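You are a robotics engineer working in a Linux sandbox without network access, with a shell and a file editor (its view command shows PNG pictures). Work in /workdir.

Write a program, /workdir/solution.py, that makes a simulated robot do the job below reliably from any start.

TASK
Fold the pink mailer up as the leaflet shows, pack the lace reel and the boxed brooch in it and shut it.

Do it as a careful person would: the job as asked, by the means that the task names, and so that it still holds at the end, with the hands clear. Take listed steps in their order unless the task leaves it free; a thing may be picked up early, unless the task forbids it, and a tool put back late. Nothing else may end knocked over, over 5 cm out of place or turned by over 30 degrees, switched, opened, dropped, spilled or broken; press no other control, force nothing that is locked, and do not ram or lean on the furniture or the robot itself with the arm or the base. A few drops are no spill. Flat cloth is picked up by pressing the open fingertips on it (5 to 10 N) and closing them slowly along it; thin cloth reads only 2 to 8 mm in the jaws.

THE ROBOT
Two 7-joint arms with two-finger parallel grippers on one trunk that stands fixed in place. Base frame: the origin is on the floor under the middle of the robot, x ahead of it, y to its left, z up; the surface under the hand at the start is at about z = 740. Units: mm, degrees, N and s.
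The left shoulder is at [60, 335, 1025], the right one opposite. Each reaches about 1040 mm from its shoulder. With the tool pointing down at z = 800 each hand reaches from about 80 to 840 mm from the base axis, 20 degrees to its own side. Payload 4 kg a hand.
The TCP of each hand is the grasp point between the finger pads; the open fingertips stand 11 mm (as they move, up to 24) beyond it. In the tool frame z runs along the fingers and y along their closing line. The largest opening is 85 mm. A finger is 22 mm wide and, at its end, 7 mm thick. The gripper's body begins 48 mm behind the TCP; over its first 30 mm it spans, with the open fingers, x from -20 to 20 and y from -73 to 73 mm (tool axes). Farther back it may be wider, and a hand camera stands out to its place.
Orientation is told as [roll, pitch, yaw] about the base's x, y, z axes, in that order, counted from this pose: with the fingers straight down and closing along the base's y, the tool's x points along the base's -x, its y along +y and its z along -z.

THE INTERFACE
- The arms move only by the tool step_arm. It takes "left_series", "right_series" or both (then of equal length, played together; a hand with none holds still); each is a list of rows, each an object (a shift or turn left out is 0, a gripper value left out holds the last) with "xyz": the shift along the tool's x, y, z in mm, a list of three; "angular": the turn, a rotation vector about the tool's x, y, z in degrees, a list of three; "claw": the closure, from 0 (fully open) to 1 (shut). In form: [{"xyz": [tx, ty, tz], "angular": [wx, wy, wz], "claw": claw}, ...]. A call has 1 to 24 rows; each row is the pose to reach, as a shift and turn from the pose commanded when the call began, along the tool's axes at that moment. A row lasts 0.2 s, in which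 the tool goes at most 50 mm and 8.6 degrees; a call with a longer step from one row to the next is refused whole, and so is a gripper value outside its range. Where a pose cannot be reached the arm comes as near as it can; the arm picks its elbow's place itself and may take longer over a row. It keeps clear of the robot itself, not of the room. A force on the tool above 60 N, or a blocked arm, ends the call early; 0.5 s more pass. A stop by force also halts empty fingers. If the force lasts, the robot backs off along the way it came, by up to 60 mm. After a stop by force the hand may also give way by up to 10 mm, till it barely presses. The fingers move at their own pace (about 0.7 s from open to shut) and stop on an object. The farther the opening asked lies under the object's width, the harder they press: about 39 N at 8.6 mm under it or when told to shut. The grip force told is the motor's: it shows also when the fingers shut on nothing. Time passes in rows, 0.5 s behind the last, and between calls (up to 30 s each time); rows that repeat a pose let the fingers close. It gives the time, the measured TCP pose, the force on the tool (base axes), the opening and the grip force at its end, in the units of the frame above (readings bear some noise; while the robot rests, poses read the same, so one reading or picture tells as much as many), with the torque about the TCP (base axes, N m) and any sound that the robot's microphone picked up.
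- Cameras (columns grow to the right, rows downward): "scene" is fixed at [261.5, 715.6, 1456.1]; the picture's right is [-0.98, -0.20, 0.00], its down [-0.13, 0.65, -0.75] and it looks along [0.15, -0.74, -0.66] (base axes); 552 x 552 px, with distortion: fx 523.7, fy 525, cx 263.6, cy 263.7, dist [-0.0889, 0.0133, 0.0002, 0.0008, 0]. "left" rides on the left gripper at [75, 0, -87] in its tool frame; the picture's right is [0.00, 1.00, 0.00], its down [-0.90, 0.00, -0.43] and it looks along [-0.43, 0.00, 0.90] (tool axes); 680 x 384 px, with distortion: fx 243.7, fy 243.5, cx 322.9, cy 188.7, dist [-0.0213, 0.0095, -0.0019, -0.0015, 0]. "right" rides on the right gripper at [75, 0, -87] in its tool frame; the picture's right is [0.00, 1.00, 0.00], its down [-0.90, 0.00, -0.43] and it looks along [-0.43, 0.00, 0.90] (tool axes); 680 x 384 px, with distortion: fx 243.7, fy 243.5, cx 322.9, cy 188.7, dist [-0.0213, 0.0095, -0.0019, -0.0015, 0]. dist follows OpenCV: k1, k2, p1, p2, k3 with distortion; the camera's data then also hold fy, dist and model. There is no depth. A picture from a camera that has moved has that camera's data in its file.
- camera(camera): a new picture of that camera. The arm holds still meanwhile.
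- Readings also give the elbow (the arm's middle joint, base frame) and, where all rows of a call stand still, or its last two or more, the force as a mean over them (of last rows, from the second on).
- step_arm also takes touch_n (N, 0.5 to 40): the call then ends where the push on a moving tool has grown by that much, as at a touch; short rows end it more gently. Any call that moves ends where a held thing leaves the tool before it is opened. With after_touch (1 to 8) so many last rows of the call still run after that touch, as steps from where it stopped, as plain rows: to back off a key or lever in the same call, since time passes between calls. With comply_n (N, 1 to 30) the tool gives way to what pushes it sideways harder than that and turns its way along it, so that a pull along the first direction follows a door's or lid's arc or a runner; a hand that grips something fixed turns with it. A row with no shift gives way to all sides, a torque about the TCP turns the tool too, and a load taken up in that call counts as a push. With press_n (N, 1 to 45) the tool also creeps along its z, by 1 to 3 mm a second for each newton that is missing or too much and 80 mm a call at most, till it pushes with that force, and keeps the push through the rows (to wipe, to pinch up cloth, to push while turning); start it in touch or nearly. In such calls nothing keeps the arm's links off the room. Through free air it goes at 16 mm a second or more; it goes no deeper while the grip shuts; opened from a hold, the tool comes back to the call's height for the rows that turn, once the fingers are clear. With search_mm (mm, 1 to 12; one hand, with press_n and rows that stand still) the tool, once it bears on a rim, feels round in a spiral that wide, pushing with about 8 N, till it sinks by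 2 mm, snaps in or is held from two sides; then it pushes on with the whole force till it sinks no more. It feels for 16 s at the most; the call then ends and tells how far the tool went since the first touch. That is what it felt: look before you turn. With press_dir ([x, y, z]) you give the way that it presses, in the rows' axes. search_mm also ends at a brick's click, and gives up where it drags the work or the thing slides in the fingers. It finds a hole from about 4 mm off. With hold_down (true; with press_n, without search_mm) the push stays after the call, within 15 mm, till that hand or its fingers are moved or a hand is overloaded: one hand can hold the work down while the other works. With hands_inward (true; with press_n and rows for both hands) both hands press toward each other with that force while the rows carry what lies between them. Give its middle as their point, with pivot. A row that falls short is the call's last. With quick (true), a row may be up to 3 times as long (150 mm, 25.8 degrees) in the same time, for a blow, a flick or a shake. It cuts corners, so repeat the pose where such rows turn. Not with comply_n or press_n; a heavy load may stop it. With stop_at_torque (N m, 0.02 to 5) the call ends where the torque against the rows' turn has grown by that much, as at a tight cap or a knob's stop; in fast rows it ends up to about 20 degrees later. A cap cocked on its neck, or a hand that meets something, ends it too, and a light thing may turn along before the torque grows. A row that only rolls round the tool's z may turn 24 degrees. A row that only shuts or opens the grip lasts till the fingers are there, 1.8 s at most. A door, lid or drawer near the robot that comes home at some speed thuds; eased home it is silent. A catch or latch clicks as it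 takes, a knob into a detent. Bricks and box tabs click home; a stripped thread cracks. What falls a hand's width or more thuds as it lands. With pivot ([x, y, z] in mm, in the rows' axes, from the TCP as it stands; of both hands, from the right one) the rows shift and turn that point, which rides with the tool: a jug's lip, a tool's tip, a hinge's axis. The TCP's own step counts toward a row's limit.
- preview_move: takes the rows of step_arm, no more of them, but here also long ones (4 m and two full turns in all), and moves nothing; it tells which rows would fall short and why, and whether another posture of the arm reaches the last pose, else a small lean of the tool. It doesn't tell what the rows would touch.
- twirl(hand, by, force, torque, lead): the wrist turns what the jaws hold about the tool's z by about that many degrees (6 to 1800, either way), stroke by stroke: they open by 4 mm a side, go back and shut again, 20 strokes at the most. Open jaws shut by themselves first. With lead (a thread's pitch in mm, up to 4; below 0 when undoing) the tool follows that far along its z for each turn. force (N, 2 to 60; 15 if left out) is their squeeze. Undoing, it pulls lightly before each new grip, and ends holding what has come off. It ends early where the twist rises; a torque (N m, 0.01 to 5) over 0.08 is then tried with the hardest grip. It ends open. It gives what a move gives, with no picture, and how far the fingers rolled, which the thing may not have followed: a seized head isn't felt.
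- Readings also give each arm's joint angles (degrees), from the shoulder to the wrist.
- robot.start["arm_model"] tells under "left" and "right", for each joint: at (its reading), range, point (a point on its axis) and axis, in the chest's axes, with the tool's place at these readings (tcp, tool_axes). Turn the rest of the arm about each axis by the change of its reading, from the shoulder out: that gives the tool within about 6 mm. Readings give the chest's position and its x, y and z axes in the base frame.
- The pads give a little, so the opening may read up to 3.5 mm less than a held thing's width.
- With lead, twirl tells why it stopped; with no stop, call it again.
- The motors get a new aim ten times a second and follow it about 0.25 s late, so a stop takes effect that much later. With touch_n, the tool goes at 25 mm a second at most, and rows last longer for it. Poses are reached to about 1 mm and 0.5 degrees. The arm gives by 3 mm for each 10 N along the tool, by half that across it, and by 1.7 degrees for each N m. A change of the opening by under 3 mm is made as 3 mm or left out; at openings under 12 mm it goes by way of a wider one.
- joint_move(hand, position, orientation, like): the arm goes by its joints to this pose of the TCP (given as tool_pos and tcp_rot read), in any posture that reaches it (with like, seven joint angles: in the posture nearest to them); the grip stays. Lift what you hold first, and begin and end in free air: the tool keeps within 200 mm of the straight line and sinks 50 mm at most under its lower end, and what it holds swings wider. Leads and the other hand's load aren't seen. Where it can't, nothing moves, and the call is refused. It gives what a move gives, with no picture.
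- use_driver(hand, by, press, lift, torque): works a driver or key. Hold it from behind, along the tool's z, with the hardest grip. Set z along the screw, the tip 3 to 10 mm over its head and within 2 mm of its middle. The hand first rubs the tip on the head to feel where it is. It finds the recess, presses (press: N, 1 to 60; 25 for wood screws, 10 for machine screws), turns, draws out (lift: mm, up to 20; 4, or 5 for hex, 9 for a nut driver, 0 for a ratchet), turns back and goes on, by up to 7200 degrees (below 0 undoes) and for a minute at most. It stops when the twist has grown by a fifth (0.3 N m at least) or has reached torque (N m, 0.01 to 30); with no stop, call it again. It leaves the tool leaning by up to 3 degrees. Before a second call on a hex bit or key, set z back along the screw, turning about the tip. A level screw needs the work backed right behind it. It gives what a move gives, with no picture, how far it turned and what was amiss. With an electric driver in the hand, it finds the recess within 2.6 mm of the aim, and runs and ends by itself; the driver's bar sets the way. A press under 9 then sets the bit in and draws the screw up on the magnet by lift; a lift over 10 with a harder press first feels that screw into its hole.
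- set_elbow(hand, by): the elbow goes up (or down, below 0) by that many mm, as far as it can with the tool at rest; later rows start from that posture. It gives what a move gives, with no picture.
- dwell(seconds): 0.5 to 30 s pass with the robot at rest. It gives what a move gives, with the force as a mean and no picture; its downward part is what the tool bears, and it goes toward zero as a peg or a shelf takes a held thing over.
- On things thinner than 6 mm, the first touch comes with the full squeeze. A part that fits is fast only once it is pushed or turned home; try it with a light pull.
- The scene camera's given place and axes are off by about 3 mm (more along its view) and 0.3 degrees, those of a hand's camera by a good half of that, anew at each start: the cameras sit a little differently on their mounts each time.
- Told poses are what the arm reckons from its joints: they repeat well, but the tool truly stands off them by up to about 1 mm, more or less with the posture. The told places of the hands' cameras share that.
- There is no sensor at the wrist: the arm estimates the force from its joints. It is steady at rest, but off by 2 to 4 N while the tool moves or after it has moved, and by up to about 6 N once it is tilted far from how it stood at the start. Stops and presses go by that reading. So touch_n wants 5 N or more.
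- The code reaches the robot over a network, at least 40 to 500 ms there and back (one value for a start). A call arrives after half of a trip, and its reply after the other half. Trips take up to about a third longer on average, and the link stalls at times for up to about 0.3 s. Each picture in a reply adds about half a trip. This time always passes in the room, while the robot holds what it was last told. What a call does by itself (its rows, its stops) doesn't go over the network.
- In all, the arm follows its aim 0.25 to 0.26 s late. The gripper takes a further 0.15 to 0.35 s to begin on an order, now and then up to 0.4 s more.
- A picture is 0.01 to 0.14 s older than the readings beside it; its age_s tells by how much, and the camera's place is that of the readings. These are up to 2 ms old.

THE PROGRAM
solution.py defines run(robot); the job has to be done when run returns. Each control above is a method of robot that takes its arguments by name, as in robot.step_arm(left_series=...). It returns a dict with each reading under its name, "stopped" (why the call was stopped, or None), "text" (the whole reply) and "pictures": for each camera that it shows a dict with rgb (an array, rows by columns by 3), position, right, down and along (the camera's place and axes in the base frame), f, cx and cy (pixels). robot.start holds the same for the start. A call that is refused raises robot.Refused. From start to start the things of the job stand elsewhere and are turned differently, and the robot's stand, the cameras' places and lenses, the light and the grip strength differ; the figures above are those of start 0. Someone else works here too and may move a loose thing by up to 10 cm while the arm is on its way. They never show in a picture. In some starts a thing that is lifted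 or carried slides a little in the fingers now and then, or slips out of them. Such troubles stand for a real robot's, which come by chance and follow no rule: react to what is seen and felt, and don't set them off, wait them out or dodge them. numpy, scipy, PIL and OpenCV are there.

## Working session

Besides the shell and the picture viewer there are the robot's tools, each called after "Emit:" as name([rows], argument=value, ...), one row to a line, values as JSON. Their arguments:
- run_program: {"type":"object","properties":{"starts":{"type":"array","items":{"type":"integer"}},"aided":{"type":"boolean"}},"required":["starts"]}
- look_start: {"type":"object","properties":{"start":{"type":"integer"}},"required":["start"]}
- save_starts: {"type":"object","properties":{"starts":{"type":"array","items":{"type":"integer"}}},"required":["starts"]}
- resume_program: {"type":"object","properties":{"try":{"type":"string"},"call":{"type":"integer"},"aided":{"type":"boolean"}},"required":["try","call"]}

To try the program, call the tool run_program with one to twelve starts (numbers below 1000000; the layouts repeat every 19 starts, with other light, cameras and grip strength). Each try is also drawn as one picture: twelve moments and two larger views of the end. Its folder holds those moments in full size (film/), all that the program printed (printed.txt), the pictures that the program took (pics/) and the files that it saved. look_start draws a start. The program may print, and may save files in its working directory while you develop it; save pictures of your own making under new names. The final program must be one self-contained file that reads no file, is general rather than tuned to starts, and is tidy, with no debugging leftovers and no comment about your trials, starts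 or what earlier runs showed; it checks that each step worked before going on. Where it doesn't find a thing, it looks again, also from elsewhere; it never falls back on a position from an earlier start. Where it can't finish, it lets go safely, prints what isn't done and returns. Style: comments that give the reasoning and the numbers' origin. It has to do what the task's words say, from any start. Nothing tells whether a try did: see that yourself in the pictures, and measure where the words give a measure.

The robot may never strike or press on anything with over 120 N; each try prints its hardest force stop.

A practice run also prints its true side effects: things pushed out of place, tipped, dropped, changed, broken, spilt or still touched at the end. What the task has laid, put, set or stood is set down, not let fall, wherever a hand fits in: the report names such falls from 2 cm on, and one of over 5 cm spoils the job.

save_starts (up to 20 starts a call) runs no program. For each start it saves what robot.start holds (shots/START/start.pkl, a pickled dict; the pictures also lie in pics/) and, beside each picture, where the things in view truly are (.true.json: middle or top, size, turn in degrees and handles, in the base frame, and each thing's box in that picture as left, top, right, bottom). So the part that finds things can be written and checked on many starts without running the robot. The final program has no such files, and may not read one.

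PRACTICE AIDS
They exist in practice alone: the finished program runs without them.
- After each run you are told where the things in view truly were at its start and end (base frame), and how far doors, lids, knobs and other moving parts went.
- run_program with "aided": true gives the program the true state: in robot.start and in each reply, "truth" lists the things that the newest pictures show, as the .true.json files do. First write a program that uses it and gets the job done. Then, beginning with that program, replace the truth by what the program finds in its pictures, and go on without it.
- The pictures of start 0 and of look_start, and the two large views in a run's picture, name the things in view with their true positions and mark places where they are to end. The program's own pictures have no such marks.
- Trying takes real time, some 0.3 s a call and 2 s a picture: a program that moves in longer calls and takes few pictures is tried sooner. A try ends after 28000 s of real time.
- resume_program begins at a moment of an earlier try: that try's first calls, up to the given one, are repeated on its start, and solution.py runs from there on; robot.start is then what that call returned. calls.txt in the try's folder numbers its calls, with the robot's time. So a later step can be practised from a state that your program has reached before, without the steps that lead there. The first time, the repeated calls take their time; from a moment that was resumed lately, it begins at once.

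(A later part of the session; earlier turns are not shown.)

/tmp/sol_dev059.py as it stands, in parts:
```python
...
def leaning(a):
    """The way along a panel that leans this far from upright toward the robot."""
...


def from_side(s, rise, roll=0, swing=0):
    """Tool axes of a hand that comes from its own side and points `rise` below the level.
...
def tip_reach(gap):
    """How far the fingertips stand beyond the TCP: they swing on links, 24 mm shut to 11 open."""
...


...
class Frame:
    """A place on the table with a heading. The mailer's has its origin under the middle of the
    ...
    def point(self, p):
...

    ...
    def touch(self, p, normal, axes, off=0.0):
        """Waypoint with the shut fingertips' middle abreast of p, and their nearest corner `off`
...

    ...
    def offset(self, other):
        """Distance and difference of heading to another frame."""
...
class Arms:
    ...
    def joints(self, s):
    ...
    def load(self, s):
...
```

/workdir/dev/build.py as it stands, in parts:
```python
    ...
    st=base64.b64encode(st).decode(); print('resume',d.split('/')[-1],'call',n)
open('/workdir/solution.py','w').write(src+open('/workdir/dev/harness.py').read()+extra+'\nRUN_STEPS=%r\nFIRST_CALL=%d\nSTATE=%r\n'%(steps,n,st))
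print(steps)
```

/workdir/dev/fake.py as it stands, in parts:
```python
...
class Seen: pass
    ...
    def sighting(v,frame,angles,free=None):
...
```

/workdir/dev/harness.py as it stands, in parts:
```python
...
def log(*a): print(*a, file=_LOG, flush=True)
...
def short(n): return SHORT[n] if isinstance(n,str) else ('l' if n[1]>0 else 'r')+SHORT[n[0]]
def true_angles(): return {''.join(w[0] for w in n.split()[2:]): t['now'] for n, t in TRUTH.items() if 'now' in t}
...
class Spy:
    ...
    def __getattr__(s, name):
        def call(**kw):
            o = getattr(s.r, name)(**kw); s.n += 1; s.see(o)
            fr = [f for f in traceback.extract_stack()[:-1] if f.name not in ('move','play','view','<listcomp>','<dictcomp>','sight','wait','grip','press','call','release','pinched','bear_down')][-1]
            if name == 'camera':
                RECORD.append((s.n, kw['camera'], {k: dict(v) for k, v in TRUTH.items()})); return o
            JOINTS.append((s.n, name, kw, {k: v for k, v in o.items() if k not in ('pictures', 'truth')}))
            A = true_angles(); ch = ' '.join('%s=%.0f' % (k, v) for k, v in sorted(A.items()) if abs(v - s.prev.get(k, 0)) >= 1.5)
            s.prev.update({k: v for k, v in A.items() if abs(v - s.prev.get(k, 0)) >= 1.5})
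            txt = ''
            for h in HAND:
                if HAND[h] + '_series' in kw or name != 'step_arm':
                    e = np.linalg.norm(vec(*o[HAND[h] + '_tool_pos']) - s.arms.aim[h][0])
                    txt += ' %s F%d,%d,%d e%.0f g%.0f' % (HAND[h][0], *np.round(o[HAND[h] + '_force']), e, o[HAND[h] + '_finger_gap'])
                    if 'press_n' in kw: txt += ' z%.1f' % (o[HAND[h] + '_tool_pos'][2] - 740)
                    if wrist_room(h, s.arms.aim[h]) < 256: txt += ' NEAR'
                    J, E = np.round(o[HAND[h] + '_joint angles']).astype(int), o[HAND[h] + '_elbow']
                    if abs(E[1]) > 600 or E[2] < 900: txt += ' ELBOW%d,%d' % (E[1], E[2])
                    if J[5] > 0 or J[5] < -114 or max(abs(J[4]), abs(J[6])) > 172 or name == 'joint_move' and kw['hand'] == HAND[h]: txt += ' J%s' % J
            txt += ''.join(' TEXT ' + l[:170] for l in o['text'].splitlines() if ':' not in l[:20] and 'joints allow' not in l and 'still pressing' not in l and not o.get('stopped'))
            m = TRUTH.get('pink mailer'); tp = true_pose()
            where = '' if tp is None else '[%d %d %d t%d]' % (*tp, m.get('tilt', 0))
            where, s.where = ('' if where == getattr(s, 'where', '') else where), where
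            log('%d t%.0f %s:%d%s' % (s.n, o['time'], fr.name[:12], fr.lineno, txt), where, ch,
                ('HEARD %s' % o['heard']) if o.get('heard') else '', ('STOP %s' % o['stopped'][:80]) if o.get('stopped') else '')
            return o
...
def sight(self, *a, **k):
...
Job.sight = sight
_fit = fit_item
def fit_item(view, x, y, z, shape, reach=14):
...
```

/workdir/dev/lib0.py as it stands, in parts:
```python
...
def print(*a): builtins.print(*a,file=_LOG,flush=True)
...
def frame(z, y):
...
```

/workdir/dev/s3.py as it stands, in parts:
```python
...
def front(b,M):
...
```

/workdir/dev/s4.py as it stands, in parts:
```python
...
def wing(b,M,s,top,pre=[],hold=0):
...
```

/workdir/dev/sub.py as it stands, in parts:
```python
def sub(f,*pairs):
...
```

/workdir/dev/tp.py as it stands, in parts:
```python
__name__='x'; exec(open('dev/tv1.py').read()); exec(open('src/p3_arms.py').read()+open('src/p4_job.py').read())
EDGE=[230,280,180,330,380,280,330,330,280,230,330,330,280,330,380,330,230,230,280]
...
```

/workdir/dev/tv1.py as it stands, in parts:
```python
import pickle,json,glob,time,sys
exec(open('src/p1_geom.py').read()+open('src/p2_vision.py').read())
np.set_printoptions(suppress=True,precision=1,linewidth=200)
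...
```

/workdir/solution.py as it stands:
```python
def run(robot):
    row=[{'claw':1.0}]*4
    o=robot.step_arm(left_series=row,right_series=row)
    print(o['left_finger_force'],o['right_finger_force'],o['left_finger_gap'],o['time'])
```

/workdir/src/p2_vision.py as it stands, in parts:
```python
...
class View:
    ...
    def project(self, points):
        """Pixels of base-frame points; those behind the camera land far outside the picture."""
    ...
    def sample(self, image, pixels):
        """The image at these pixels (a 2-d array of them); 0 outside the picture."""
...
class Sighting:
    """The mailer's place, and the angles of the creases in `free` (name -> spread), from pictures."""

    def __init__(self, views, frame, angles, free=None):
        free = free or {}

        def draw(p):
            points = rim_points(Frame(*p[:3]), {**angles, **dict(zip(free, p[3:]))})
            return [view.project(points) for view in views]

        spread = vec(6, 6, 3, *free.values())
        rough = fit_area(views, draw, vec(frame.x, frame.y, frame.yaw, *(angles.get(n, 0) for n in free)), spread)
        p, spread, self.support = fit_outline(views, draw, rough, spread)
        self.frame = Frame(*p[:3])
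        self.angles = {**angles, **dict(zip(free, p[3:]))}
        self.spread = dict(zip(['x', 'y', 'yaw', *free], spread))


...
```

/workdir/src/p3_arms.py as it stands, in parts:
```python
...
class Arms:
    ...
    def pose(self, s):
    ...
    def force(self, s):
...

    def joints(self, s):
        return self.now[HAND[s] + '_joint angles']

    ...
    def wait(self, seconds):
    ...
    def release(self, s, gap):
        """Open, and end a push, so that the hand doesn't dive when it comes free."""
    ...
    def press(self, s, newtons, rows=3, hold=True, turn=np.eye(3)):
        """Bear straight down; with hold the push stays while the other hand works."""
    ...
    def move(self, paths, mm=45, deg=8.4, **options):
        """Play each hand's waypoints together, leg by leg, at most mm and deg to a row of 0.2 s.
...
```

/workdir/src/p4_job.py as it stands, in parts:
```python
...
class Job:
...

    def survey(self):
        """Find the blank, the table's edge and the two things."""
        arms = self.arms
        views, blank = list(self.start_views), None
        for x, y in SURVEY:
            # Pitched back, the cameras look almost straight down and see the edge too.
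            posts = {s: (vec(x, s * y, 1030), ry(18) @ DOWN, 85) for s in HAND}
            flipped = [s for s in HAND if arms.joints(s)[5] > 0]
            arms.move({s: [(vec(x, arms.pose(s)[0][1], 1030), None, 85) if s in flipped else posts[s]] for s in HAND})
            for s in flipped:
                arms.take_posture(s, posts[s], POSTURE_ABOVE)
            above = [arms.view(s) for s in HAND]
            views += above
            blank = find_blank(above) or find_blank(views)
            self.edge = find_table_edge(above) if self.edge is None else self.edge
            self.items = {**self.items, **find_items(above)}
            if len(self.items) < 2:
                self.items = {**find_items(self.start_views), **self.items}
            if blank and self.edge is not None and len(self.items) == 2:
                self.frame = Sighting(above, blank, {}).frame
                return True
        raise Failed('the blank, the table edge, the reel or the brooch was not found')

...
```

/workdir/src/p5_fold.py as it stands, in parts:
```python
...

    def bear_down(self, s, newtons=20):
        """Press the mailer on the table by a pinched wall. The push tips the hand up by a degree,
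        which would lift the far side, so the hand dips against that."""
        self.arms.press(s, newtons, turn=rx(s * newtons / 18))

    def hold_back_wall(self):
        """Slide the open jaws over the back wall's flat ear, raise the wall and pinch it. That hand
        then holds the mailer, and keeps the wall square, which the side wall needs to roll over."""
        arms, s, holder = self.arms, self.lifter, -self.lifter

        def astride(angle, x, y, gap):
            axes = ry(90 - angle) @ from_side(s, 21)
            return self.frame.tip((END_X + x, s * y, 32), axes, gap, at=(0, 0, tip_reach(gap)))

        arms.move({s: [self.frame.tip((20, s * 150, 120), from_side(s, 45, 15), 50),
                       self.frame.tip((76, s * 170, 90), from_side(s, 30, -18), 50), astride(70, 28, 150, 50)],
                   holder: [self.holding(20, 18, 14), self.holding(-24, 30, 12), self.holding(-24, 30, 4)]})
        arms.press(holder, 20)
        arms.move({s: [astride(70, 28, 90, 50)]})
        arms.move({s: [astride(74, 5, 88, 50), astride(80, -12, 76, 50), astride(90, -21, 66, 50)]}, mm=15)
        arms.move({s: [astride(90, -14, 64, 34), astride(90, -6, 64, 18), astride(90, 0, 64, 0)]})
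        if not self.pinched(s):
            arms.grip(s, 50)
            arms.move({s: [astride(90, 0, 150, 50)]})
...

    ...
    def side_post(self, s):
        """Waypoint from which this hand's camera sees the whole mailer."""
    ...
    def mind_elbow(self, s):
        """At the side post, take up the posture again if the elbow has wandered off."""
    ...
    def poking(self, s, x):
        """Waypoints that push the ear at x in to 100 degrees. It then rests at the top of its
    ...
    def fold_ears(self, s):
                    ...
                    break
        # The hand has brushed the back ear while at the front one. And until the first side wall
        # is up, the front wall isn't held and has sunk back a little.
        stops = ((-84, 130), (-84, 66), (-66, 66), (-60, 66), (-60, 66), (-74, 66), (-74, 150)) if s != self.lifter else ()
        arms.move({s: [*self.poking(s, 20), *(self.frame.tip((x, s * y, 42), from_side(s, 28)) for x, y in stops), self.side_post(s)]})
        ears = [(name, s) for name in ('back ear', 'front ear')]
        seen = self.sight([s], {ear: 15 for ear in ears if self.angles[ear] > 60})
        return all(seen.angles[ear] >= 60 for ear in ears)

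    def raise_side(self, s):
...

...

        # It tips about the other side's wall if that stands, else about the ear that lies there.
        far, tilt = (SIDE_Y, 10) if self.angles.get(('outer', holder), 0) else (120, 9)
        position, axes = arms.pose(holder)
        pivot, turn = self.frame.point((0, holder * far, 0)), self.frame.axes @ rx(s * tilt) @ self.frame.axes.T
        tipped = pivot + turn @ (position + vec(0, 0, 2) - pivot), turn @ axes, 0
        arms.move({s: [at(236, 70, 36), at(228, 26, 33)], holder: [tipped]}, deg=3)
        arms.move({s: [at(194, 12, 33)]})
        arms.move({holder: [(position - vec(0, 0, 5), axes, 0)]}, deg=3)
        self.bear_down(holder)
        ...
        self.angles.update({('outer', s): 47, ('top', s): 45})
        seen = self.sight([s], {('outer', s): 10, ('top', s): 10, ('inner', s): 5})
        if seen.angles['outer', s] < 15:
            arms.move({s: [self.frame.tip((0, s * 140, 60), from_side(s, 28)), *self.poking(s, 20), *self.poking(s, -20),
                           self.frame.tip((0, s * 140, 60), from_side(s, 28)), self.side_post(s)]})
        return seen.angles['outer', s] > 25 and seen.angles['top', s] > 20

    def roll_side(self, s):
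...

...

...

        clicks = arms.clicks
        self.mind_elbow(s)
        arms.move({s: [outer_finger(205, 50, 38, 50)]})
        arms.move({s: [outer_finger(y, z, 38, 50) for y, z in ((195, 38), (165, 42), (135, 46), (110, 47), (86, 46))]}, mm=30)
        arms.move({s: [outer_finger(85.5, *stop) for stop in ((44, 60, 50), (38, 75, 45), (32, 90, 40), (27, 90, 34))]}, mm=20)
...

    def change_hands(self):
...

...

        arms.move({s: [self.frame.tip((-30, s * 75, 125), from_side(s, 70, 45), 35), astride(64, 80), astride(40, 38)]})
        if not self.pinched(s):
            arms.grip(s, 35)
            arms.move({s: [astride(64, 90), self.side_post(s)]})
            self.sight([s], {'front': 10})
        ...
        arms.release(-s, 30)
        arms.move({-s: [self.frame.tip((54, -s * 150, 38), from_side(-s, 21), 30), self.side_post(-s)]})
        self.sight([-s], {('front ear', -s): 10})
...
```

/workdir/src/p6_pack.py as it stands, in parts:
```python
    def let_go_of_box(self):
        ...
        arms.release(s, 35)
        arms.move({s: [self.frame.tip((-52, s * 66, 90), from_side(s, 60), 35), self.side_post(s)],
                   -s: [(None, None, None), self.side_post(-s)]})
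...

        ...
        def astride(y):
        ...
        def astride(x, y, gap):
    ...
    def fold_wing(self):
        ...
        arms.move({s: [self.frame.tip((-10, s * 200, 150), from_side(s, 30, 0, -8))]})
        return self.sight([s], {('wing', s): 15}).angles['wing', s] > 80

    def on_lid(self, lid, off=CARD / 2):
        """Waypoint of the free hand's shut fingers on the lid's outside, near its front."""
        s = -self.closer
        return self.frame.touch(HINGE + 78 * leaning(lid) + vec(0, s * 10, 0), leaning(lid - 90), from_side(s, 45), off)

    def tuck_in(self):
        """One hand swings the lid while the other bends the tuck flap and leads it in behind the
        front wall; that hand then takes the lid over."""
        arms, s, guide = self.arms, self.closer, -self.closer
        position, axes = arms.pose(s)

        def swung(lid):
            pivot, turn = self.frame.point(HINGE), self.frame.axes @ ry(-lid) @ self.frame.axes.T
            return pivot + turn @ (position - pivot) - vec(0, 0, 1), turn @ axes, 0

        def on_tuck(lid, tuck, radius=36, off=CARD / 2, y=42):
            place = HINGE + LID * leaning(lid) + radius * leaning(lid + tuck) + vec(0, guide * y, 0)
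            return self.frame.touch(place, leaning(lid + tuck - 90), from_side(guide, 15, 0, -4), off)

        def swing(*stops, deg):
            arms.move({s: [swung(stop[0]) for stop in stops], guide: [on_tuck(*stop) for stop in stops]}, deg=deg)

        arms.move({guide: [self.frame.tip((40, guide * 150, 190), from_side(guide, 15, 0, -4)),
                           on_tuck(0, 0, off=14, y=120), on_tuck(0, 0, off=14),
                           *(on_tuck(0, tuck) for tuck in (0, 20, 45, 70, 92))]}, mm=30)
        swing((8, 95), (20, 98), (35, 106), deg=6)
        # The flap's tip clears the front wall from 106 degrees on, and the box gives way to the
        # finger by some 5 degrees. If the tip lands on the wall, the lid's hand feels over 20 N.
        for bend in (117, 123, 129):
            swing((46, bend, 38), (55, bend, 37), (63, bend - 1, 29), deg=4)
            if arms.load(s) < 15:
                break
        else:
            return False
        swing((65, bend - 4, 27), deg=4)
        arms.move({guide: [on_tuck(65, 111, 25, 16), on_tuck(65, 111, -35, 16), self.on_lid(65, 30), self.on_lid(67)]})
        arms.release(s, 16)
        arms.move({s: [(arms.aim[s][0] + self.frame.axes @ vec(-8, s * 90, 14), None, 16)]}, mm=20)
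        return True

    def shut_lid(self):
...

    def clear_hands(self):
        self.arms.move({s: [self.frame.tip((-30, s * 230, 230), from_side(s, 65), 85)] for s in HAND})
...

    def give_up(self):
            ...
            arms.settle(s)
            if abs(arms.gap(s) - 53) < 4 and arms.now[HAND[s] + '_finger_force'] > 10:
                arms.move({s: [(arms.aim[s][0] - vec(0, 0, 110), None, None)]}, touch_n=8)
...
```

```bash
cd /workdir
python - <<'E'
import pickle,numpy as np
J=pickle.load(open('runs/059_start4/joints.pkl','rb'))
for n,name,kw,o in J:
    if n in (38,39,43,46,48,49,50,51,52,53,57,59,60,61,83): print(n,o['left_tool_pos'],o['left_tcp_rot'],o['left_force'],o['left_ft_torque'],o['left_finger_gap'])
J=pickle.load(open('runs/059_start11/joints.pkl','rb'))
for n,name,kw,o in J:
    if n in (38,39,49,51,52): print(n,o['right_tool_pos'],o['right_tcp_rot'],o['right_force'],o['right_ft_torque'],o['right_finger_gap'])
E
sed -n 1,45p dev/geo.py
```

```text
38 [551.6, -67.8, 780.8] [1.4, 69.0, 91.8] [-1.9, 1.8, 3.3] [0.22, -0.15, 0.23] 3.3
39 [551.9, -68.0, 780.7] [0.7, 69.0, 90.9] [-5.0, 5.9, 18.1] [-0.09, -0.01, 0.19] 3.3
43 [552.6, -69.4, 777.2] [0.2, 69.2, 90.3] [-3.2, 3.7, 19.1] [0.04, 0.08, -0.1] 3.3
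46 [555.2, -68.3, 773.3] [-0.9, 69.3, 89.9] [0.5, 2.1, 18.6] [-0.11, -0.16, 0.18] 3.3
49 [554.8, -66.4, 771.7] [-2.0, 76.3, 88.8] [-0.5, -4.0, 17.8] [1.93, 0.18, -0.01] 3.3
50 [554.7, -65.9, 771.2] [-1.8, 76.1, 88.9] [-1.3, -3.0, 16.9] [1.94, 0.31, 0.53] 3.3
51 [555.4, -69.1, 762.5] [-0.9, 69.8, 89.6] [-4.5, 3.5, 21.4] [0.41, -0.04, 0.03] 3.3
52 [555.4, -69.3, 762.1] [-1.1, 69.3, 89.4] [-4.0, 3.9, 18.5] [-0.06, -0.11, 0.25] 3.3
53 [555.6, -69.6, 762.0] [-1.0, 69.2, 89.4] [-3.9, 2.8, 18.9] [-0.03, -0.11, 0.15] 3.3
57 [555.3, -66.3, 770.8] [-1.7, 75.7, 88.7] [-1.9, -2.4, 18.4] [2.03, 0.05, 0.4] 3.3
59 [555.5, -69.2, 761.4] [-2.0, 69.2, 88.4] [-1.6, 3.4, 21.0] [0.64, 0.11, 0.15] 3.3
60 [555.5, -69.4, 761.2] [-1.7, 68.9, 88.6] [0.0, 3.4, 19.3] [0.3, 0.04, -0.29] 3.3
61 [555.6, -69.4, 761.0] [-1.6, 68.9, 88.6] [0.0, 3.4, 20.1] [0.4, 0.05, -0.4] 3.3
83 [557.4, -67.6, 760.0] [-2.4, 68.3, 88.3] [1.1, 2.3, 19.8] [0.5, -0.06, -0.32] 3.3
38 [502.9, -13.0, 781.2] [-0.8, 68.9, -91.1] [-0.4, -1.0, 2.8] [0.04, -0.24, 0.18] 2.8
39 [503.2, -12.9, 781.2] [-0.9, 68.9, -90.9] [-3.8, -4.6, 20.6] [0.32, -0.12, 0.19] 3.1
49 [505.6, -20.0, 785.3] [1.4, 77.1, -89.2] [-1.3, 1.6, 7.6] [-0.3, -0.04, -0.18] 3.1
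51 [505.7, -14.2, 780.9] [0.3, 69.4, -90.2] [-3.7, -5.0, 19.5] [0.24, -0.21, 0.01] 3.1
52 [505.9, -14.1, 781.0] [-0.1, 69.3, -90.5] [-4.7, -5.4, 19.9] [0.72, -0.19, -0.03] 3.1
import numpy as np, cv2
from scipy.spatial.transform import Rotation as Rot
from scipy.spatial import cKDTree
def V(*a): return np.array(a,float)
def boxpts(x,y,z,s=3.):
    g=[np.linspace(a,b,max(2,int(abs(b-a)/s)+1)) for a,b in (x,y,z)]
    P=np.stack(np.meshgrid(*g,indexing='ij'),-1)
    m=np.ones(P.shape[:3],bool); m[1:-1,1:-1,1:-1]=False
    return P[m]
def bar(a,b,r,hx):
    a,b=V(*a),V(*b); L=np.linalg.norm(b-a); u=(b-a)/L; n=V(-u[1],u[0])
    P=boxpts((-hx,hx),(-r*.7,L+r*.7),(-r,r)); yz=a+P[:,1:2]*u+P[:,2:3]*n
    return np.c_[P[:,0],yz]
def cyl(r,z0,z1):
    a,z=np.meshgrid(np.linspace(0,6.283,50),np.arange(z0,z1,5.)); return np.c_[r*np.cos(a.ravel()),r*np.sin(a.ravel()),z.ravel()]
def tipz(gap): return -32.7+np.sqrt(57.15**2-(gap/2-5.2+9.5)**2*0-(gap/2+0.0-5.0)**2*1.0) if False else 24-57.15*(np.cos(np.arcsin(4.5/57.15))-np.cos(np.arcsin((gap/2+4.5)/57.15)))*13/24.5
def grip(gap):
    g=gap/2; t=tipz(gap); P={'pad':[],'link':[]}
    for s in (1,-1):
        m=V(1,s,1); k=g/42.5
        P['pad']+=[boxpts((-11,11),(g,g+7),(t-37,t),2)*m, boxpts((-11,11),(g+7,g+13),(t-39,t-6),2)*m]
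        P['link']+=[bar((g+12,t-45),(g+24+3*k,t-47),6,14)*m, bar((g+24+3*k,t-47),(57+9*k**.5,-64-25*k),6,17)*m, bar((g+10,t-45),(13,-82),6,19)*m]
    P={k:np.vstack(v) for k,v in P.items()}
    P['palm']=np.vstack([boxpts((-20,20),(-22,22),(-70,-48)),boxpts((-20,20),(-42,42),(-100,-70))])
    P['body']=np.vstack([cyl(38,-215,-93),cyl(46,-355,-215)])
    P['block']=boxpts((-55,-30),(-18,18),(-125,-80))
    P['cam']=np.vstack([boxpts((66,101),(-15,15),(-117,-81)),boxpts((38,70),(-5,5),(-125,-102)),boxpts((38,82),(-45,45),(-180,-140),5)])
    return P
def mir(p): return [(x,-y) for x,y in p]
ear=[(54.5,79.8),(112,79.8),(111,103.5),(96.5,128),(58.5,128),(54.5,124)]
wing=[(116.5,72),(121,90),(131,105),(143,117),(157,127),(187,127),(206,72)]
PAN={'base':(None,None,None,[(-51.6,-83.2),(51.6,-83.2),(51.6,83.2),(-51.6,83.2)]),
 'fw':('base',(-51.6,0),(0,1),[(-113.5,-79.8),(-51.6,-79.8),(-51.6,79.8),(-113.5,79.8)]),
 'bw':('base',(51.6,0),(0,-1),[(114.8,-79.8),(51.6,-79.8),(51.6,79.8),(114.8,79.8)]),
 'l':('bw',(114.8,0),(0,-1),[(114.8,-72),(214.2,-72),(214.2,72),(114.8,72)]),
 'tf':('l',(214.2,0),(0,-1),[(214.2,-69),(255,-69),(266,-64),(270.4,-53),(270.4,53),(266,64),(255,69),(214.2,69)])}
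for n,s in (('l',1),('r',-1)):
    f=(lambda p:p) if s>0 else mir
    PAN[n+'be']=('bw',(0,s*79.8),(s,0),f(ear)); PAN[n+'fe']=('fw',(0,s*79.8),(s,0),f([(-x,y) for x,y in ear]))
    PAN[n+'lw']=('l',(0,s*72),(s,0),f(wing))
    PAN[n+'ow']=('base',(0,s*83.2),(s,0),f([(-53,83.2),(53,83.2),(53,146.3),(-53,146.3)]))
    PAN[n+'wt']=(n+'ow',(0,s*146.3),(s,0),f([(-49,146.3),(49,146.3),(49,153),(-49,153)]))
    PAN[n+'iw']=(n+'wt',(0,s*153),(s,0),f([(-48.5,153),(48.5,153),(46,214.5),(-46,214.5)]))
def xf(n,A):
    par,p,ax,_=PAN[n]
```

```bash
cd /workdir && cat dev/sub.py && python - <<'E'
exec(open('dev/sub.py').read())
sub('src/p2_vision.py',
'''    """The mailer's place, and the angles of the creases in `free` (name -> spread), from pictures."""

    def __init__(self, views, frame, angles, free=None):''',
'''    """The mailer's place, and the angles of the creases in `free` (name -> spread), from pictures.
    `sway` is the spread of its place beforehand."""

    def __init__(self, views, frame, angles, free=None, sway=6):''',
"spread = vec(6, 6, 3, *free.values())","spread = vec(sway, sway, sway / 2, *free.values())")
sub('src/p3_arms.py',
'''    def joints(self, s):''','''    def squeeze(self, s):
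        return self.now[HAND[s] + '_finger_force']

    def joints(self, s):''')
sub('src/p4_job.py',
'''    def survey(self):''','''    def sight_creases(self, s, free):
        """Update only the creases, where the mailer is held and too little of it shows to place it by."""
        self.angles = Sighting([self.arms.view(s)], self.frame, self.angles, free, sway=1.5).angles
        return self.angles

    def survey(self):''')
sub('src/p5_fold.py',
'''    def bear_down(self, s, newtons=20):
        """Press the mailer on the table by a pinched wall. The push tips the hand up by a degree,
        which would lift the far side, so the hand dips against that."""
''','''    def bear_down(self, s, newtons=20):
        """Press the mailer on the table by a pinched wall. The pads slide from about the grip force
        on, unless a fingertip stands on the base. The push tips the hand up by a degree, which
        would lift the far side, so the hand dips against that."""
        if self.arms.pose(s)[0][2] > TABLE_Z + 30:
            newtons = min(newtons, 0.65 * self.arms.squeeze(s))
''',
'''        then holds the mailer, and keeps the wall square, which the side wall needs to roll over."""''',
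'''        then holds the mailer, and keeps the wall square, which the side wall needs to roll over.
        The inner fingertip stands on the base; at this slant the hand's body just clears the side
        flap, and its camera the wing."""''',
'''        def astride(angle, x, y, gap):
            axes = ry(90 - angle) @ from_side(s, 21)
            return self.frame.tip((END_X + x, s * y, 32), axes, gap, at=(0, 0, tip_reach(gap)))''',
'''        def astride(angle, x, y, gap, z=32):
            axes = ry(90 - angle) @ from_side(s, 23)
            return self.frame.tip((END_X + x, s * y, z), axes, gap, at=(0, 0, tip_reach(gap)))''',
"astride(90, -14, 64, 34), astride(90, -6, 64, 18), astride(90, 0, 64, 0)]",
"astride(90, -14, 66, 34, 24), astride(90, -6, 66, 18, 17), astride(90, 0, 66, 0, 13)]",
'''        # The hand has brushed the back ear while at the front one. And until the first side wall
        # is up, the front wall isn't held and has sunk back a little.
        stops = ((-84, 130), (-84, 66), (-66, 66), (-60, 66), (-60, 66), (-74, 66), (-74, 150)) if s != self.lifter else ()
        arms.move({s: [*self.poking(s, 20), *(self.frame.tip((x, s * y, 42), from_side(s, 28)) for x, y in stops), self.side_post(s)]})
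        ears = [(name, s) for name in ('back ear', 'front ear')]
        seen = self.sight([s], {ear: 15 for ear in ears if self.angles[ear] > 60})
        return all(seen.angles[ear] >= 60 for ear in ears)
''','''        arms.move({s: [self.side_post(s)]})
        ears = [(name, s) for name in ('back ear', 'front ear')]
        seen = self.sight([s], {'front': 3, **{ear: 15 for ear in ears if self.angles[ear] > 60}})
        if any(seen.angles[ear] < 60 for ear in ears):
            return False
        # The hand has brushed the back ear while at the front one. And until the first side wall
        # is up, the front wall isn't held and has sunk back a little.
        stops = ((-84, 130), (-84, 66), (-66, 66), (-60, 66), (-60, 66), (-74, 66), (-74, 150)) if s != self.lifter else ()
        arms.move({s: [self.frame.tip((20, s * 150, 40), from_side(s, 28)), *self.poking(s, 20),
                       *(self.frame.tip((x, s * y, 42), from_side(s, 28)) for x, y in stops)]})
        self.angles['front'] = 90
        return True
''',
'''        # It tips about the other side's wall if that stands, else about the ear that lies there.
        far, tilt = (SIDE_Y, 10) if self.angles.get(('outer', holder), 0) else (120, 9)''',
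'''        # It tips about its far edge, the other side's wall or flat flap, and so by 50 mm at the near one.
        far, tilt = (SIDE_Y, 10) if self.angles.get(('outer', holder), 0) else (214, 6.7)''',
"pivot + turn @ (position + vec(0, 0, 2) - pivot)","pivot + turn @ (position + vec(0, 0, 1) - pivot)",
"arms.move({holder: [(position - vec(0, 0, 5), axes, 0)]}, deg=3)","arms.move({holder: [(position - vec(0, 0, 1), axes, 0)]}, deg=3)",
'''        seen = self.sight([s], {('outer', s): 10, ('top', s): 10, ('inner', s): 5})
        if seen.angles['outer', s] < 15:''','''        seen = self.sight_creases(s, {('outer', s): 10, ('top', s): 10, ('inner', s): 5})
        if seen['outer', s] < 15:''',
"return seen.angles['outer', s] > 25 and seen.angles['top', s] > 20","return seen['outer', s] > 25 and seen['top', s] > 20",
'''        clicks = arms.clicks
        self.mind_elbow(s)
''','''        clicks = arms.clicks
        arms.move({s: [self.side_post(s)]})
        self.mind_elbow(s)
''',
"astride(64, 80), astride(40, 38)]","astride(44, 80), astride(20, 36)]",
"arms.move({s: [astride(64, 90), self.side_post(s)]})","arms.move({s: [astride(50, 90), self.side_post(s)]})",
"self.frame.tip((54, -s * 150, 38), from_side(-s, 21), 30)","self.frame.tip((54, -s * 150, 38), from_side(-s, 23), 30)")
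s=open('src/p6_pack.py').read()
a=s.index("    def on_lid(self"); b=s.index("    def clear_hands")
s=s[:a]+'''    def on_lid(self, lid, off=CARD / 2):
        """Waypoint of the free hand's shut, upright fingers on the lid's outside, near its front."""
        return self.frame.touch(HINGE + 85 * leaning(lid), leaning(lid - 90), DOWN, off)

    def tuck_shows(self, s, lid):
        """Whether this hand's camera shows card where the tuck flap's end is if it has sprung out."""
        view = self.arms.view(s)
        spots = HINGE + LID * leaning(lid) + 42 * leaning(lid + 60) + np.outer(np.arange(-40, 41, 5), (0, 1, 0))
        return view.sample(view.pink, view.project(self.frame.point(spots))[None]).mean() > 0.5

    def tuck_in(self):
        """One hand swings the lid while the other bends the tuck flap and leads it in behind the
        front wall; that hand then takes the lid over. It pushes close to the pinch, or the box
        would twist in the jaws."""
        arms, s, guide = self.arms, self.closer, -self.closer
        position, axes = arms.pose(s)

        def swung(lid):
            pivot, turn = self.frame.point(HINGE), self.frame.axes @ ry(-lid) @ self.frame.axes.T
            return pivot + turn @ (position - pivot) - vec(0, 0, 1), turn @ axes, 0

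        def on_tuck(lid, tuck, radius=38, off=CARD / 2):
            place = HINGE + LID * leaning(lid) + radius * leaning(lid + tuck) + vec(0, s * 15, 0)
            return self.frame.touch(place, leaning(lid + tuck - 90), DOWN, off)

        def swing(*stops, deg):
            """Returns the weight that both hands then put on the box."""
            arms.move({s: [swung(stop[0]) for stop in stops], guide: [on_tuck(*stop) for stop in stops]}, deg=deg)
            return arms.force(s)[2] + arms.force(guide)[2]

        arms.move({guide: [self.frame.tip((20, guide * 170, 230), from_side(guide, 70, 45))]})
        # The flap's tip clears the front wall from 106 degrees on; the box gives way by a few more.
        for bend in (114, 120, 126):
            arms.move({guide: [self.frame.tip((60, guide * 30, 250), DOWN), on_tuck(0, 0, 85, 14), on_tuck(0, 0, off=14),
                               *(on_tuck(0, tuck) for tuck in (0, 20, 45, 70, 92))]}, mm=30)
            before = swing((8, 95, 42), (20, 98, 46), (35, 106, 48), (48, bend, 48), deg=5)
            landed = swing((57, bend, 48), (62, bend - 2, 42), deg=3) > before + 7  # on the wall's top
            if not landed:
                swing((65, bend - 5, 36), deg=3)
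            lid = 62 if landed else 65
            arms.move({guide: [on_tuck(lid, 108, 30, 12), on_tuck(lid, 108, -40, 12), self.on_lid(lid, 35)]})
            if not landed and not self.tuck_shows(guide, lid):
                break
            arms.move({guide: [self.frame.tip((0, guide * 30, 260), DOWN)]})
            arms.move({s: [swung(lid) for lid in (45, 30, 15, 0)]}, deg=6)
        else:
            return False
        arms.move({guide: [self.on_lid(67)]})
        arms.release(s, 16)
        arms.move({s: [(arms.aim[s][0] + self.frame.axes @ vec(-8, s * 90, 14), None, 16)]}, mm=20)
        return True

    def shut_lid(self):
        """Press the lid home, and wait while its crease takes the set."""
        arms, s = self.arms, -self.closer
        above = self.frame.tip((-20, s * 140, 160), from_side(s, 70, 45))
        if self.frame.offset(Frame(*arms.aim[s][0][:2], 0))[0] > 120:
            arms.move({s: [above, self.on_lid(55, 40), self.on_lid(55, 10)]})
        arms.move({s: [self.on_lid(78), self.on_lid(88)]}, touch_n=12)
        arms.press(s, 10, rows=6, hold=False)
        arms.wait(3)
        arms.move({s: [self.on_lid(90, 15)]}, mm=4)
        arms.move({s: [self.on_lid(90, 70), above, self.side_post(s)], -s: [(None, None, 0)] + [self.side_post(-s)]})
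        arms.wait(3)
        self.angles.update({'lid': 90, 'tuck': 90, ('wing', LEFT): 98, ('wing', RIGHT): 98})
        return self.sight(HAND, {'lid': 8}).angles['lid'] > 80

'''+s[b:]
open('src/p6_pack.py','w').write(s)
sub('src/p6_pack.py',
"return self.sight([s], {('wing', s): 15}).angles['wing', s] > 80","return self.sight_creases(s, {('wing', s): 15})['wing', s] > 80",
"self.frame.tip((-52, s * 66, 90), from_side(s, 60), 35)","self.frame.tip((-52, s * 50, 90), from_side(s, 60), 35)",
"arms.now[HAND[s] + '_finger_force'] > 10","arms.squeeze(s) > 10")
sub('dev/harness.py',"_fit = fit_item",'''_sc = Job.sight_creases
def sight_creases(self, s, free):
    r = _sc(self, s, free); A = true_angles()
    log('   creases', ' '.join('%s %.0f(%.0f)' % (short(k), r[k], A.get(short(k), np.nan)) for k in free)); return r
Job.sight_creases = sight_creases
_ts = Job.tuck_shows
def tuck_shows(self, s, lid):
    r = _ts(self, s, lid); log('   tuck_shows', r); return r
Job.tuck_shows = tuck_shows
_fit = fit_item''',"'pinched','bear_down')","'pinched','bear_down','sight_creases','tuck_shows')",
"    if 'press_n' in kw: txt += ' z%.1f' % (o[HAND[h] + '_tool_pos'][2] - 740)","    if 'press_n' in kw: txt += ' z%.1f G%d' % (o[HAND[h] + '_tool_pos'][2] - 740, o[HAND[h] + '_finger_force'])")
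E
cat dev/fake.py
```

```text
def sub(f,*pairs):
    f='/workdir/'+f; s=open(f).read()
    for a,b in zip(pairs[::2],pairs[1::2]):
        assert a in s,(f,a); s=s.replace(a,b)
    open(f,'w').write(s)
"""Kinematic dry run of the whole job: python dev/fake.py [layouts] [+extra.py] [-v]"""
import glob,json,sys,traceback,warnings
exec(open('/workdir/dev/kin.py').read())
exec(''.join(open(f).read() for f in sorted(glob.glob('/workdir/src/p*.py'))))
np.set_printoptions(suppress=True,precision=0,linewidth=220)
EDGES=[230,280,180,330,380,280,330,330,280,230,330,330,280,330,380,330,230,230,280]
def truth(n):
    T={}
    for f in glob.glob(f'/workdir/shots/{n}/pics/*.true.json'):
        for t in json.load(open(f))['things']: T[t['name']]=t
    return T
def segdist(a,b,c,d):
    t=np.linspace(0,1,9)[:,None]; return np.linalg.norm((a+t*(b-a))[:,None]-(c+t*(d-c)),axis=2).min()
class Fake:
    class Refused(Exception): pass
    def __init__(s,n):
        S=pickle.load(open(f'/workdir/shots/{n}/start.pkl','rb')); s.K={h:Kin(h) for h in HAND.values()}
        s.q={h:np.radians(S[h+'_joint angles']) for h in s.K}; s.cmd={h:s.K[h].fk(s.q[h])[:2] for h in s.K}; s.g={h:85 for h in s.K}; s.t=0; s.rows=[]; s.jm=''; s.step=''
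        s.start=dict(s.reply(),pictures={})
    def reply(s):
        o={'stopped':None,'text':'','heard':'click','time':s.t}
        for h in s.K:
            p,R,_,P=s.K[h].fk(s.q[h])
            o.update({h+'_tool_pos':p,h+'_tcp_rot':Rot.from_matrix(R@DOWN.T).as_euler('xyz',degrees=True),h+'_force':[0,0,0],h+'_finger_gap':s.g[h],h+'_finger_force':0,h+'_joint angles':np.degrees(s.q[h]),h+'_elbow':P[3]})
        return o
    def note(s):
        fr=[f for f in traceback.extract_stack() if f.filename=='<string>' and f.name not in ('move','play','press','grip','release')][-1]
        r={'step':s.step,'line':'%s:%d'%(fr.name,fr.lineno)}
        for h in s.K:
            p,R,_,P=s.K[h].fk(s.q[h]); r[h]=(np.degrees(s.q[h]),P[3],P[5],p,np.linalg.norm(p-s.cmd[h][0])+3*np.degrees(Rot.from_matrix(R.T@s.cmd[h][1]).magnitude()),R)
        s.rows.append(r)
    def step_arm(s,left_series=None,right_series=None,**k):
        S={h:v for h,v in (('left',left_series),('right',right_series)) if v}; c0=dict(s.cmd)
        for i in range(len(list(S.values())[0])):
            for h,v in S.items():
                p,R=c0[h]; r=v[i]; new=(p+R@r['xyz'],R@Rot.from_rotvec(r['angular'],degrees=True).as_matrix())
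                old=s.cmd[h]; rv=Rot.from_matrix(old[1].T@new[1]).as_rotvec()
                assert np.linalg.norm(new[0]-old[0])<=50 and np.degrees(np.linalg.norm(rv))<=8.6,'row too long'
                for f in (.5,1): s.q[h]=s.K[h].step(s.q[h],old[0]+f*(new[0]-old[0]),old[1]@Rot.from_rotvec(f*rv).as_matrix())
                s.cmd[h]=new
                if 'claw' in r: s.g[h]=85*(1-r['claw'])
            s.t+=.2; s.note()
        s.t+=.8
        return s.reply()
    def dwell(s,seconds): s.t+=seconds; return s.reply()
    def joint_move(s,hand,position,orientation,like):
        q0=s.q[hand]; s.cmd[hand]=(vec(*position),Rot.from_euler('xyz',orientation,degrees=True).as_matrix()@DOWN)
        s.q[hand]=s.K[hand].step(np.radians(like),*s.cmd[hand],it=100); s.t+=15; s.jm+=' %s:%s%s'%(s.step[:9],hand[0],'!' if q0[5]>0 else ''); s.note(); return s.reply()
    def set_elbow(s,hand,by):
        K=s.K[hand]; q=s.q[hand]; z1=K.fk(q)[3][3][2]+by
        for _ in range(400):
            _,_,J,P=K.fk(q); nv=np.linalg.svd(J)[2][-1]*.02; dz=K.fk(q+nv)[3][3][2]-P[3][2]
            q2=K.step(q+nv*np.sign(dz*by),*s.cmd[hand]); z=K.fk(q2)[3][3][2]
            if (z-P[3][2])*np.sign(by)<.05 or (z-z1)*by>0: break
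            q=q2
        s.q[hand]=q; s.t+=2; s.note(); return s.reply()
class Seen: pass
def install(job,n):
    T=truth(n); m=T['pink mailer']; blank=Frame(*m['centre'][:2],wrap(m['yaw']+90))
    items={k:Frame(*T[v]['centre'][:2],wrap(T[v]['yaw'],90) if k=='square' else 0) for k,v in ITEM_NAME.items()}
    G=globals(); job.arms.view=lambda s:None
    G['find_blank']=lambda v:job.frame or blank; G['find_table_edge']=lambda v:vec(0,EDGES[n]); G['find_items']=lambda v:items
    def sighting(v,frame,angles,free=None):
        r=Seen(); r.frame,r.angles,r.support=frame,dict(angles),500; return r
    G['Sighting']=sighting; G['calibrate']=lambda v,f:(job.arms.mounts,f,900)
    G['fit_item']=lambda v,x,y,z,shape,reach=0:(1,Frame(x,y,items[shape].yaw))
    job.arms.gap=lambda s:{'hold_wing':6,'roll_side':9,'pick_up':53,'fold_wing':3}.get(traceback.extract_stack()[-2].name,3)
    Arms.miss=lambda self,s:0; Arms.settle=lambda self,s:self.strained.discard(s)
    if 'take_posture' in Arms.__dict__ and not hasattr(Arms,'_tp'):
        Arms._tp=Arms.take_posture
        def tp(self,s,w,j): self._tp(s,w,j); self.aim[s]=w[:2]
        Arms.take_posture=tp
def dry(n):
    r=Fake(n); job=Job(r); install(job,n); r.job=job; r.fail=''
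    try:
        for f,_,_ in STEPS:
            r.step=f.__name__
            if not f(job): r.fail+=' !'+r.step
    except Exception as e: r.fail+=' %s: %r'%(r.step,e); r.tb=traceback.format_exc()
    return r
def report(n):
    r=dry(n); j=r.job; T=truth(n); y0=T['pink mailer']['centre'][1]; out='%d edge %d y0 %d lifter %d closer %d t%.0f%s'%(n,EDGES[n],y0,j.lifter,j.closer,r.t,r.fail+r.jm[20:])
    steps=list(dict.fromkeys(x['step'] for x in r.rows)); bad=[]
    for st in steps:
        R=[x for x in r.rows if x['step']==st]; t=''
        for s,h in HAND.items():
            Q=np.array([x[h][0] for x in R]); E=np.array([x[h][1] for x in R]); W=np.array([x[h][2] for x in R]); M=np.array([x[h][4] for x in R]); lim=np.degrees(r.K[h].lim)
            mg=np.minimum(Q-lim[:,0],lim[:,1]-Q).min(0); ey=max((s*E[:,1]).max(),(s*W[:,1]).max()); wall=(780+s*y0)-ey
            u=''
            if (wall<WALL and (s==RIGHT or BOTH)) or VERB: u+=' wall%.0f'%wall
            if E[:,2].min()<860 or VERB: u+=' ez%.0f'%E[:,2].min()
            if M.max()>2: u+=' MISS%.0f@%s'%(M.max(),R[M.argmax()]['line'])
            if mg.min()<3: u+=' lim%s'%(np.flatnonzero(mg<3)+1)
            if VERB: u+=' J%s'%Q[-1]
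            if u: t+=' %s:%s'%(h[0],u)
        d=min(min(segdist(x['left'][a],x['left'][a+1] if a==1 else x['left'][3]-110*x['left'][5][:,2],x['right'][b],x['right'][b+1] if b==1 else x['right'][3]-110*x['right'][5][:,2]) for a in (1,2) for b in (1,2)) for x in R[::2])
        if d<115: t+=' ARMS%.0f'%d
        if t: bad.append(st+t)
    return out+''.join(('\n   ' if VERB else ' | ')+b for b in bad)
VERB='-v' in sys.argv; BOTH='-b' in sys.argv; WALL=110
for a in sys.argv[1:]:
    if a[0]=='+': exec(open(a[1:]).read())
if __name__=='__main__':
    from multiprocessing import Pool
    ns=[int(a) for a in sys.argv[1:] if a.isdigit()] or range(19)
    for o in Pool().imap(report,ns): print(o)
```

```bash
cd /workdir && python - <<'E'
exec(open('dev/sub.py').read())
sub('src/p6_pack.py',"HINGE + 85 * leaning(lid), leaning(lid - 90), DOWN","HINGE + 78 * leaning(lid), leaning(lid - 90), DOWN")
sub('dev/fake.py',"def sighting(v,frame,angles,free=None):","def sighting(v,frame,angles,free=None,sway=0):","h+'_finger_force':0","h+'_finger_force':20","job.arms.view=lambda s:None","job.arms.view=lambda s:None; job.tuck_shows=lambda *a:False")
E
time python dev/fake.py 2>&1 | cut -c1-420
```

```text
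0 edge 230 y0 -24 lifter 1 closer 1 t307 | tuck_in l: lim[6] | shut_lid l: lim[6]
1 edge 280 y0 30 lifter 1 closer 1 t323 hold_lid:l!
2 edge 180 y0 73 lifter 1 closer 1 t340 first_ear:r! second_ea:l | place_blank l: lim[4] r: lim[4] | crease_back l: lim[4 5] | fold_front l: lim[4] r: lim[4] | hold_back_wall l: MISS3@hold_back_wall:876 lim[4] r: wall-10 MISS136@hold_back_wall:888 lim[4] | move_in r: wall-17
3 edge 330 y0 31 lifter -1 closer 1 t322 hold_lid:l!
4 edge 380 y0 -117 lifter 1 closer 1 t308 | hold_lid r: lim[6] | fold_wing r: lim[6] | tuck_in l: lim[6] | shut_lid l: lim[6]
5 edge 280 y0 -24 lifter -1 closer 1 t308 | tuck_in l: lim[6] | shut_lid l: lim[6]
6 edge 330 y0 -63 lifter 1 closer 1 t307 | tuck_in l: lim[6] | shut_lid l: lim[6]
7 edge 330 y0 -148 lifter 1 closer 1 t333 hold_lid:l! | hold_lid r: lim[6] | fold_wing r: lim[6]
8 edge 280 y0 -64 lifter 1 closer 1 t309 | hold_lid r: lim[6] | fold_wing r: lim[6] | tuck_in l: lim[6] | shut_lid l: lim[6]
9 edge 230 y0 -171 lifter 1 closer 1 t308 | hold_back_wall r: lim[4] | hold_lid r: lim[6] | fold_wing r: lim[6] | tuck_in l: lim[6] | shut_lid l: lim[6]
10 edge 330 y0 -13 lifter 1 closer 1 t322 hold_lid:l!
11 edge 330 y0 93 lifter -1 closer 1 t322 hold_lid:l!
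12 edge 280 y0 -80 lifter 1 closer 1 t322 hold_lid:l! | hold_lid r: lim[6] | fold_wing r: lim[6]
13 edge 330 y0 12 lifter 1 closer 1 t307 | tuck_in l: lim[6] | shut_lid l: lim[6]
14 edge 380 y0 -11 lifter -1 closer 1 t308 | tuck_in l: lim[6] | shut_lid l: lim[6]
15 edge 330 y0 -109 lifter 1 closer 1 t307 | hold_lid r: lim[6] | fold_wing r: lim[6] | tuck_in l: lim[6] | shut_lid l: lim[6]
16 edge 230 y0 75 lifter -1 closer 1 t308 | pack_reel l: lim[4] | tuck_in l: lim[6] | shut_lid l: lim[6]
17 edge 230 y0 -170 lifter 1 closer 1 t323 hold_lid:l! | hold_back_wall r: lim[4] | hold_lid r: lim[6] | fold_wing r: lim[6]
18 edge 280 y0 60 lifter 1 closer 1 t322 hold_lid:l!
real	0m25.102s
user	0m47.605s
sys	0m0.313s
```

```bash
cd /workdir && python dev/build.py ..
```

```text
['survey', 'place_blank', 'crease_back', 'fold_front', 'hold_back_wall', 'move_in', 'first_ears', 'first_raise', 'first_roll', 'change_hands', 'second_ears', 'second_raise', 'second_roll', 'let_go_of_box', 'pack_reel', 'pack_brooch', 'hold_lid', 'hold_wing', 'fold_wing', 'tuck_in', 'shut_lid', 'clear_hands']
```

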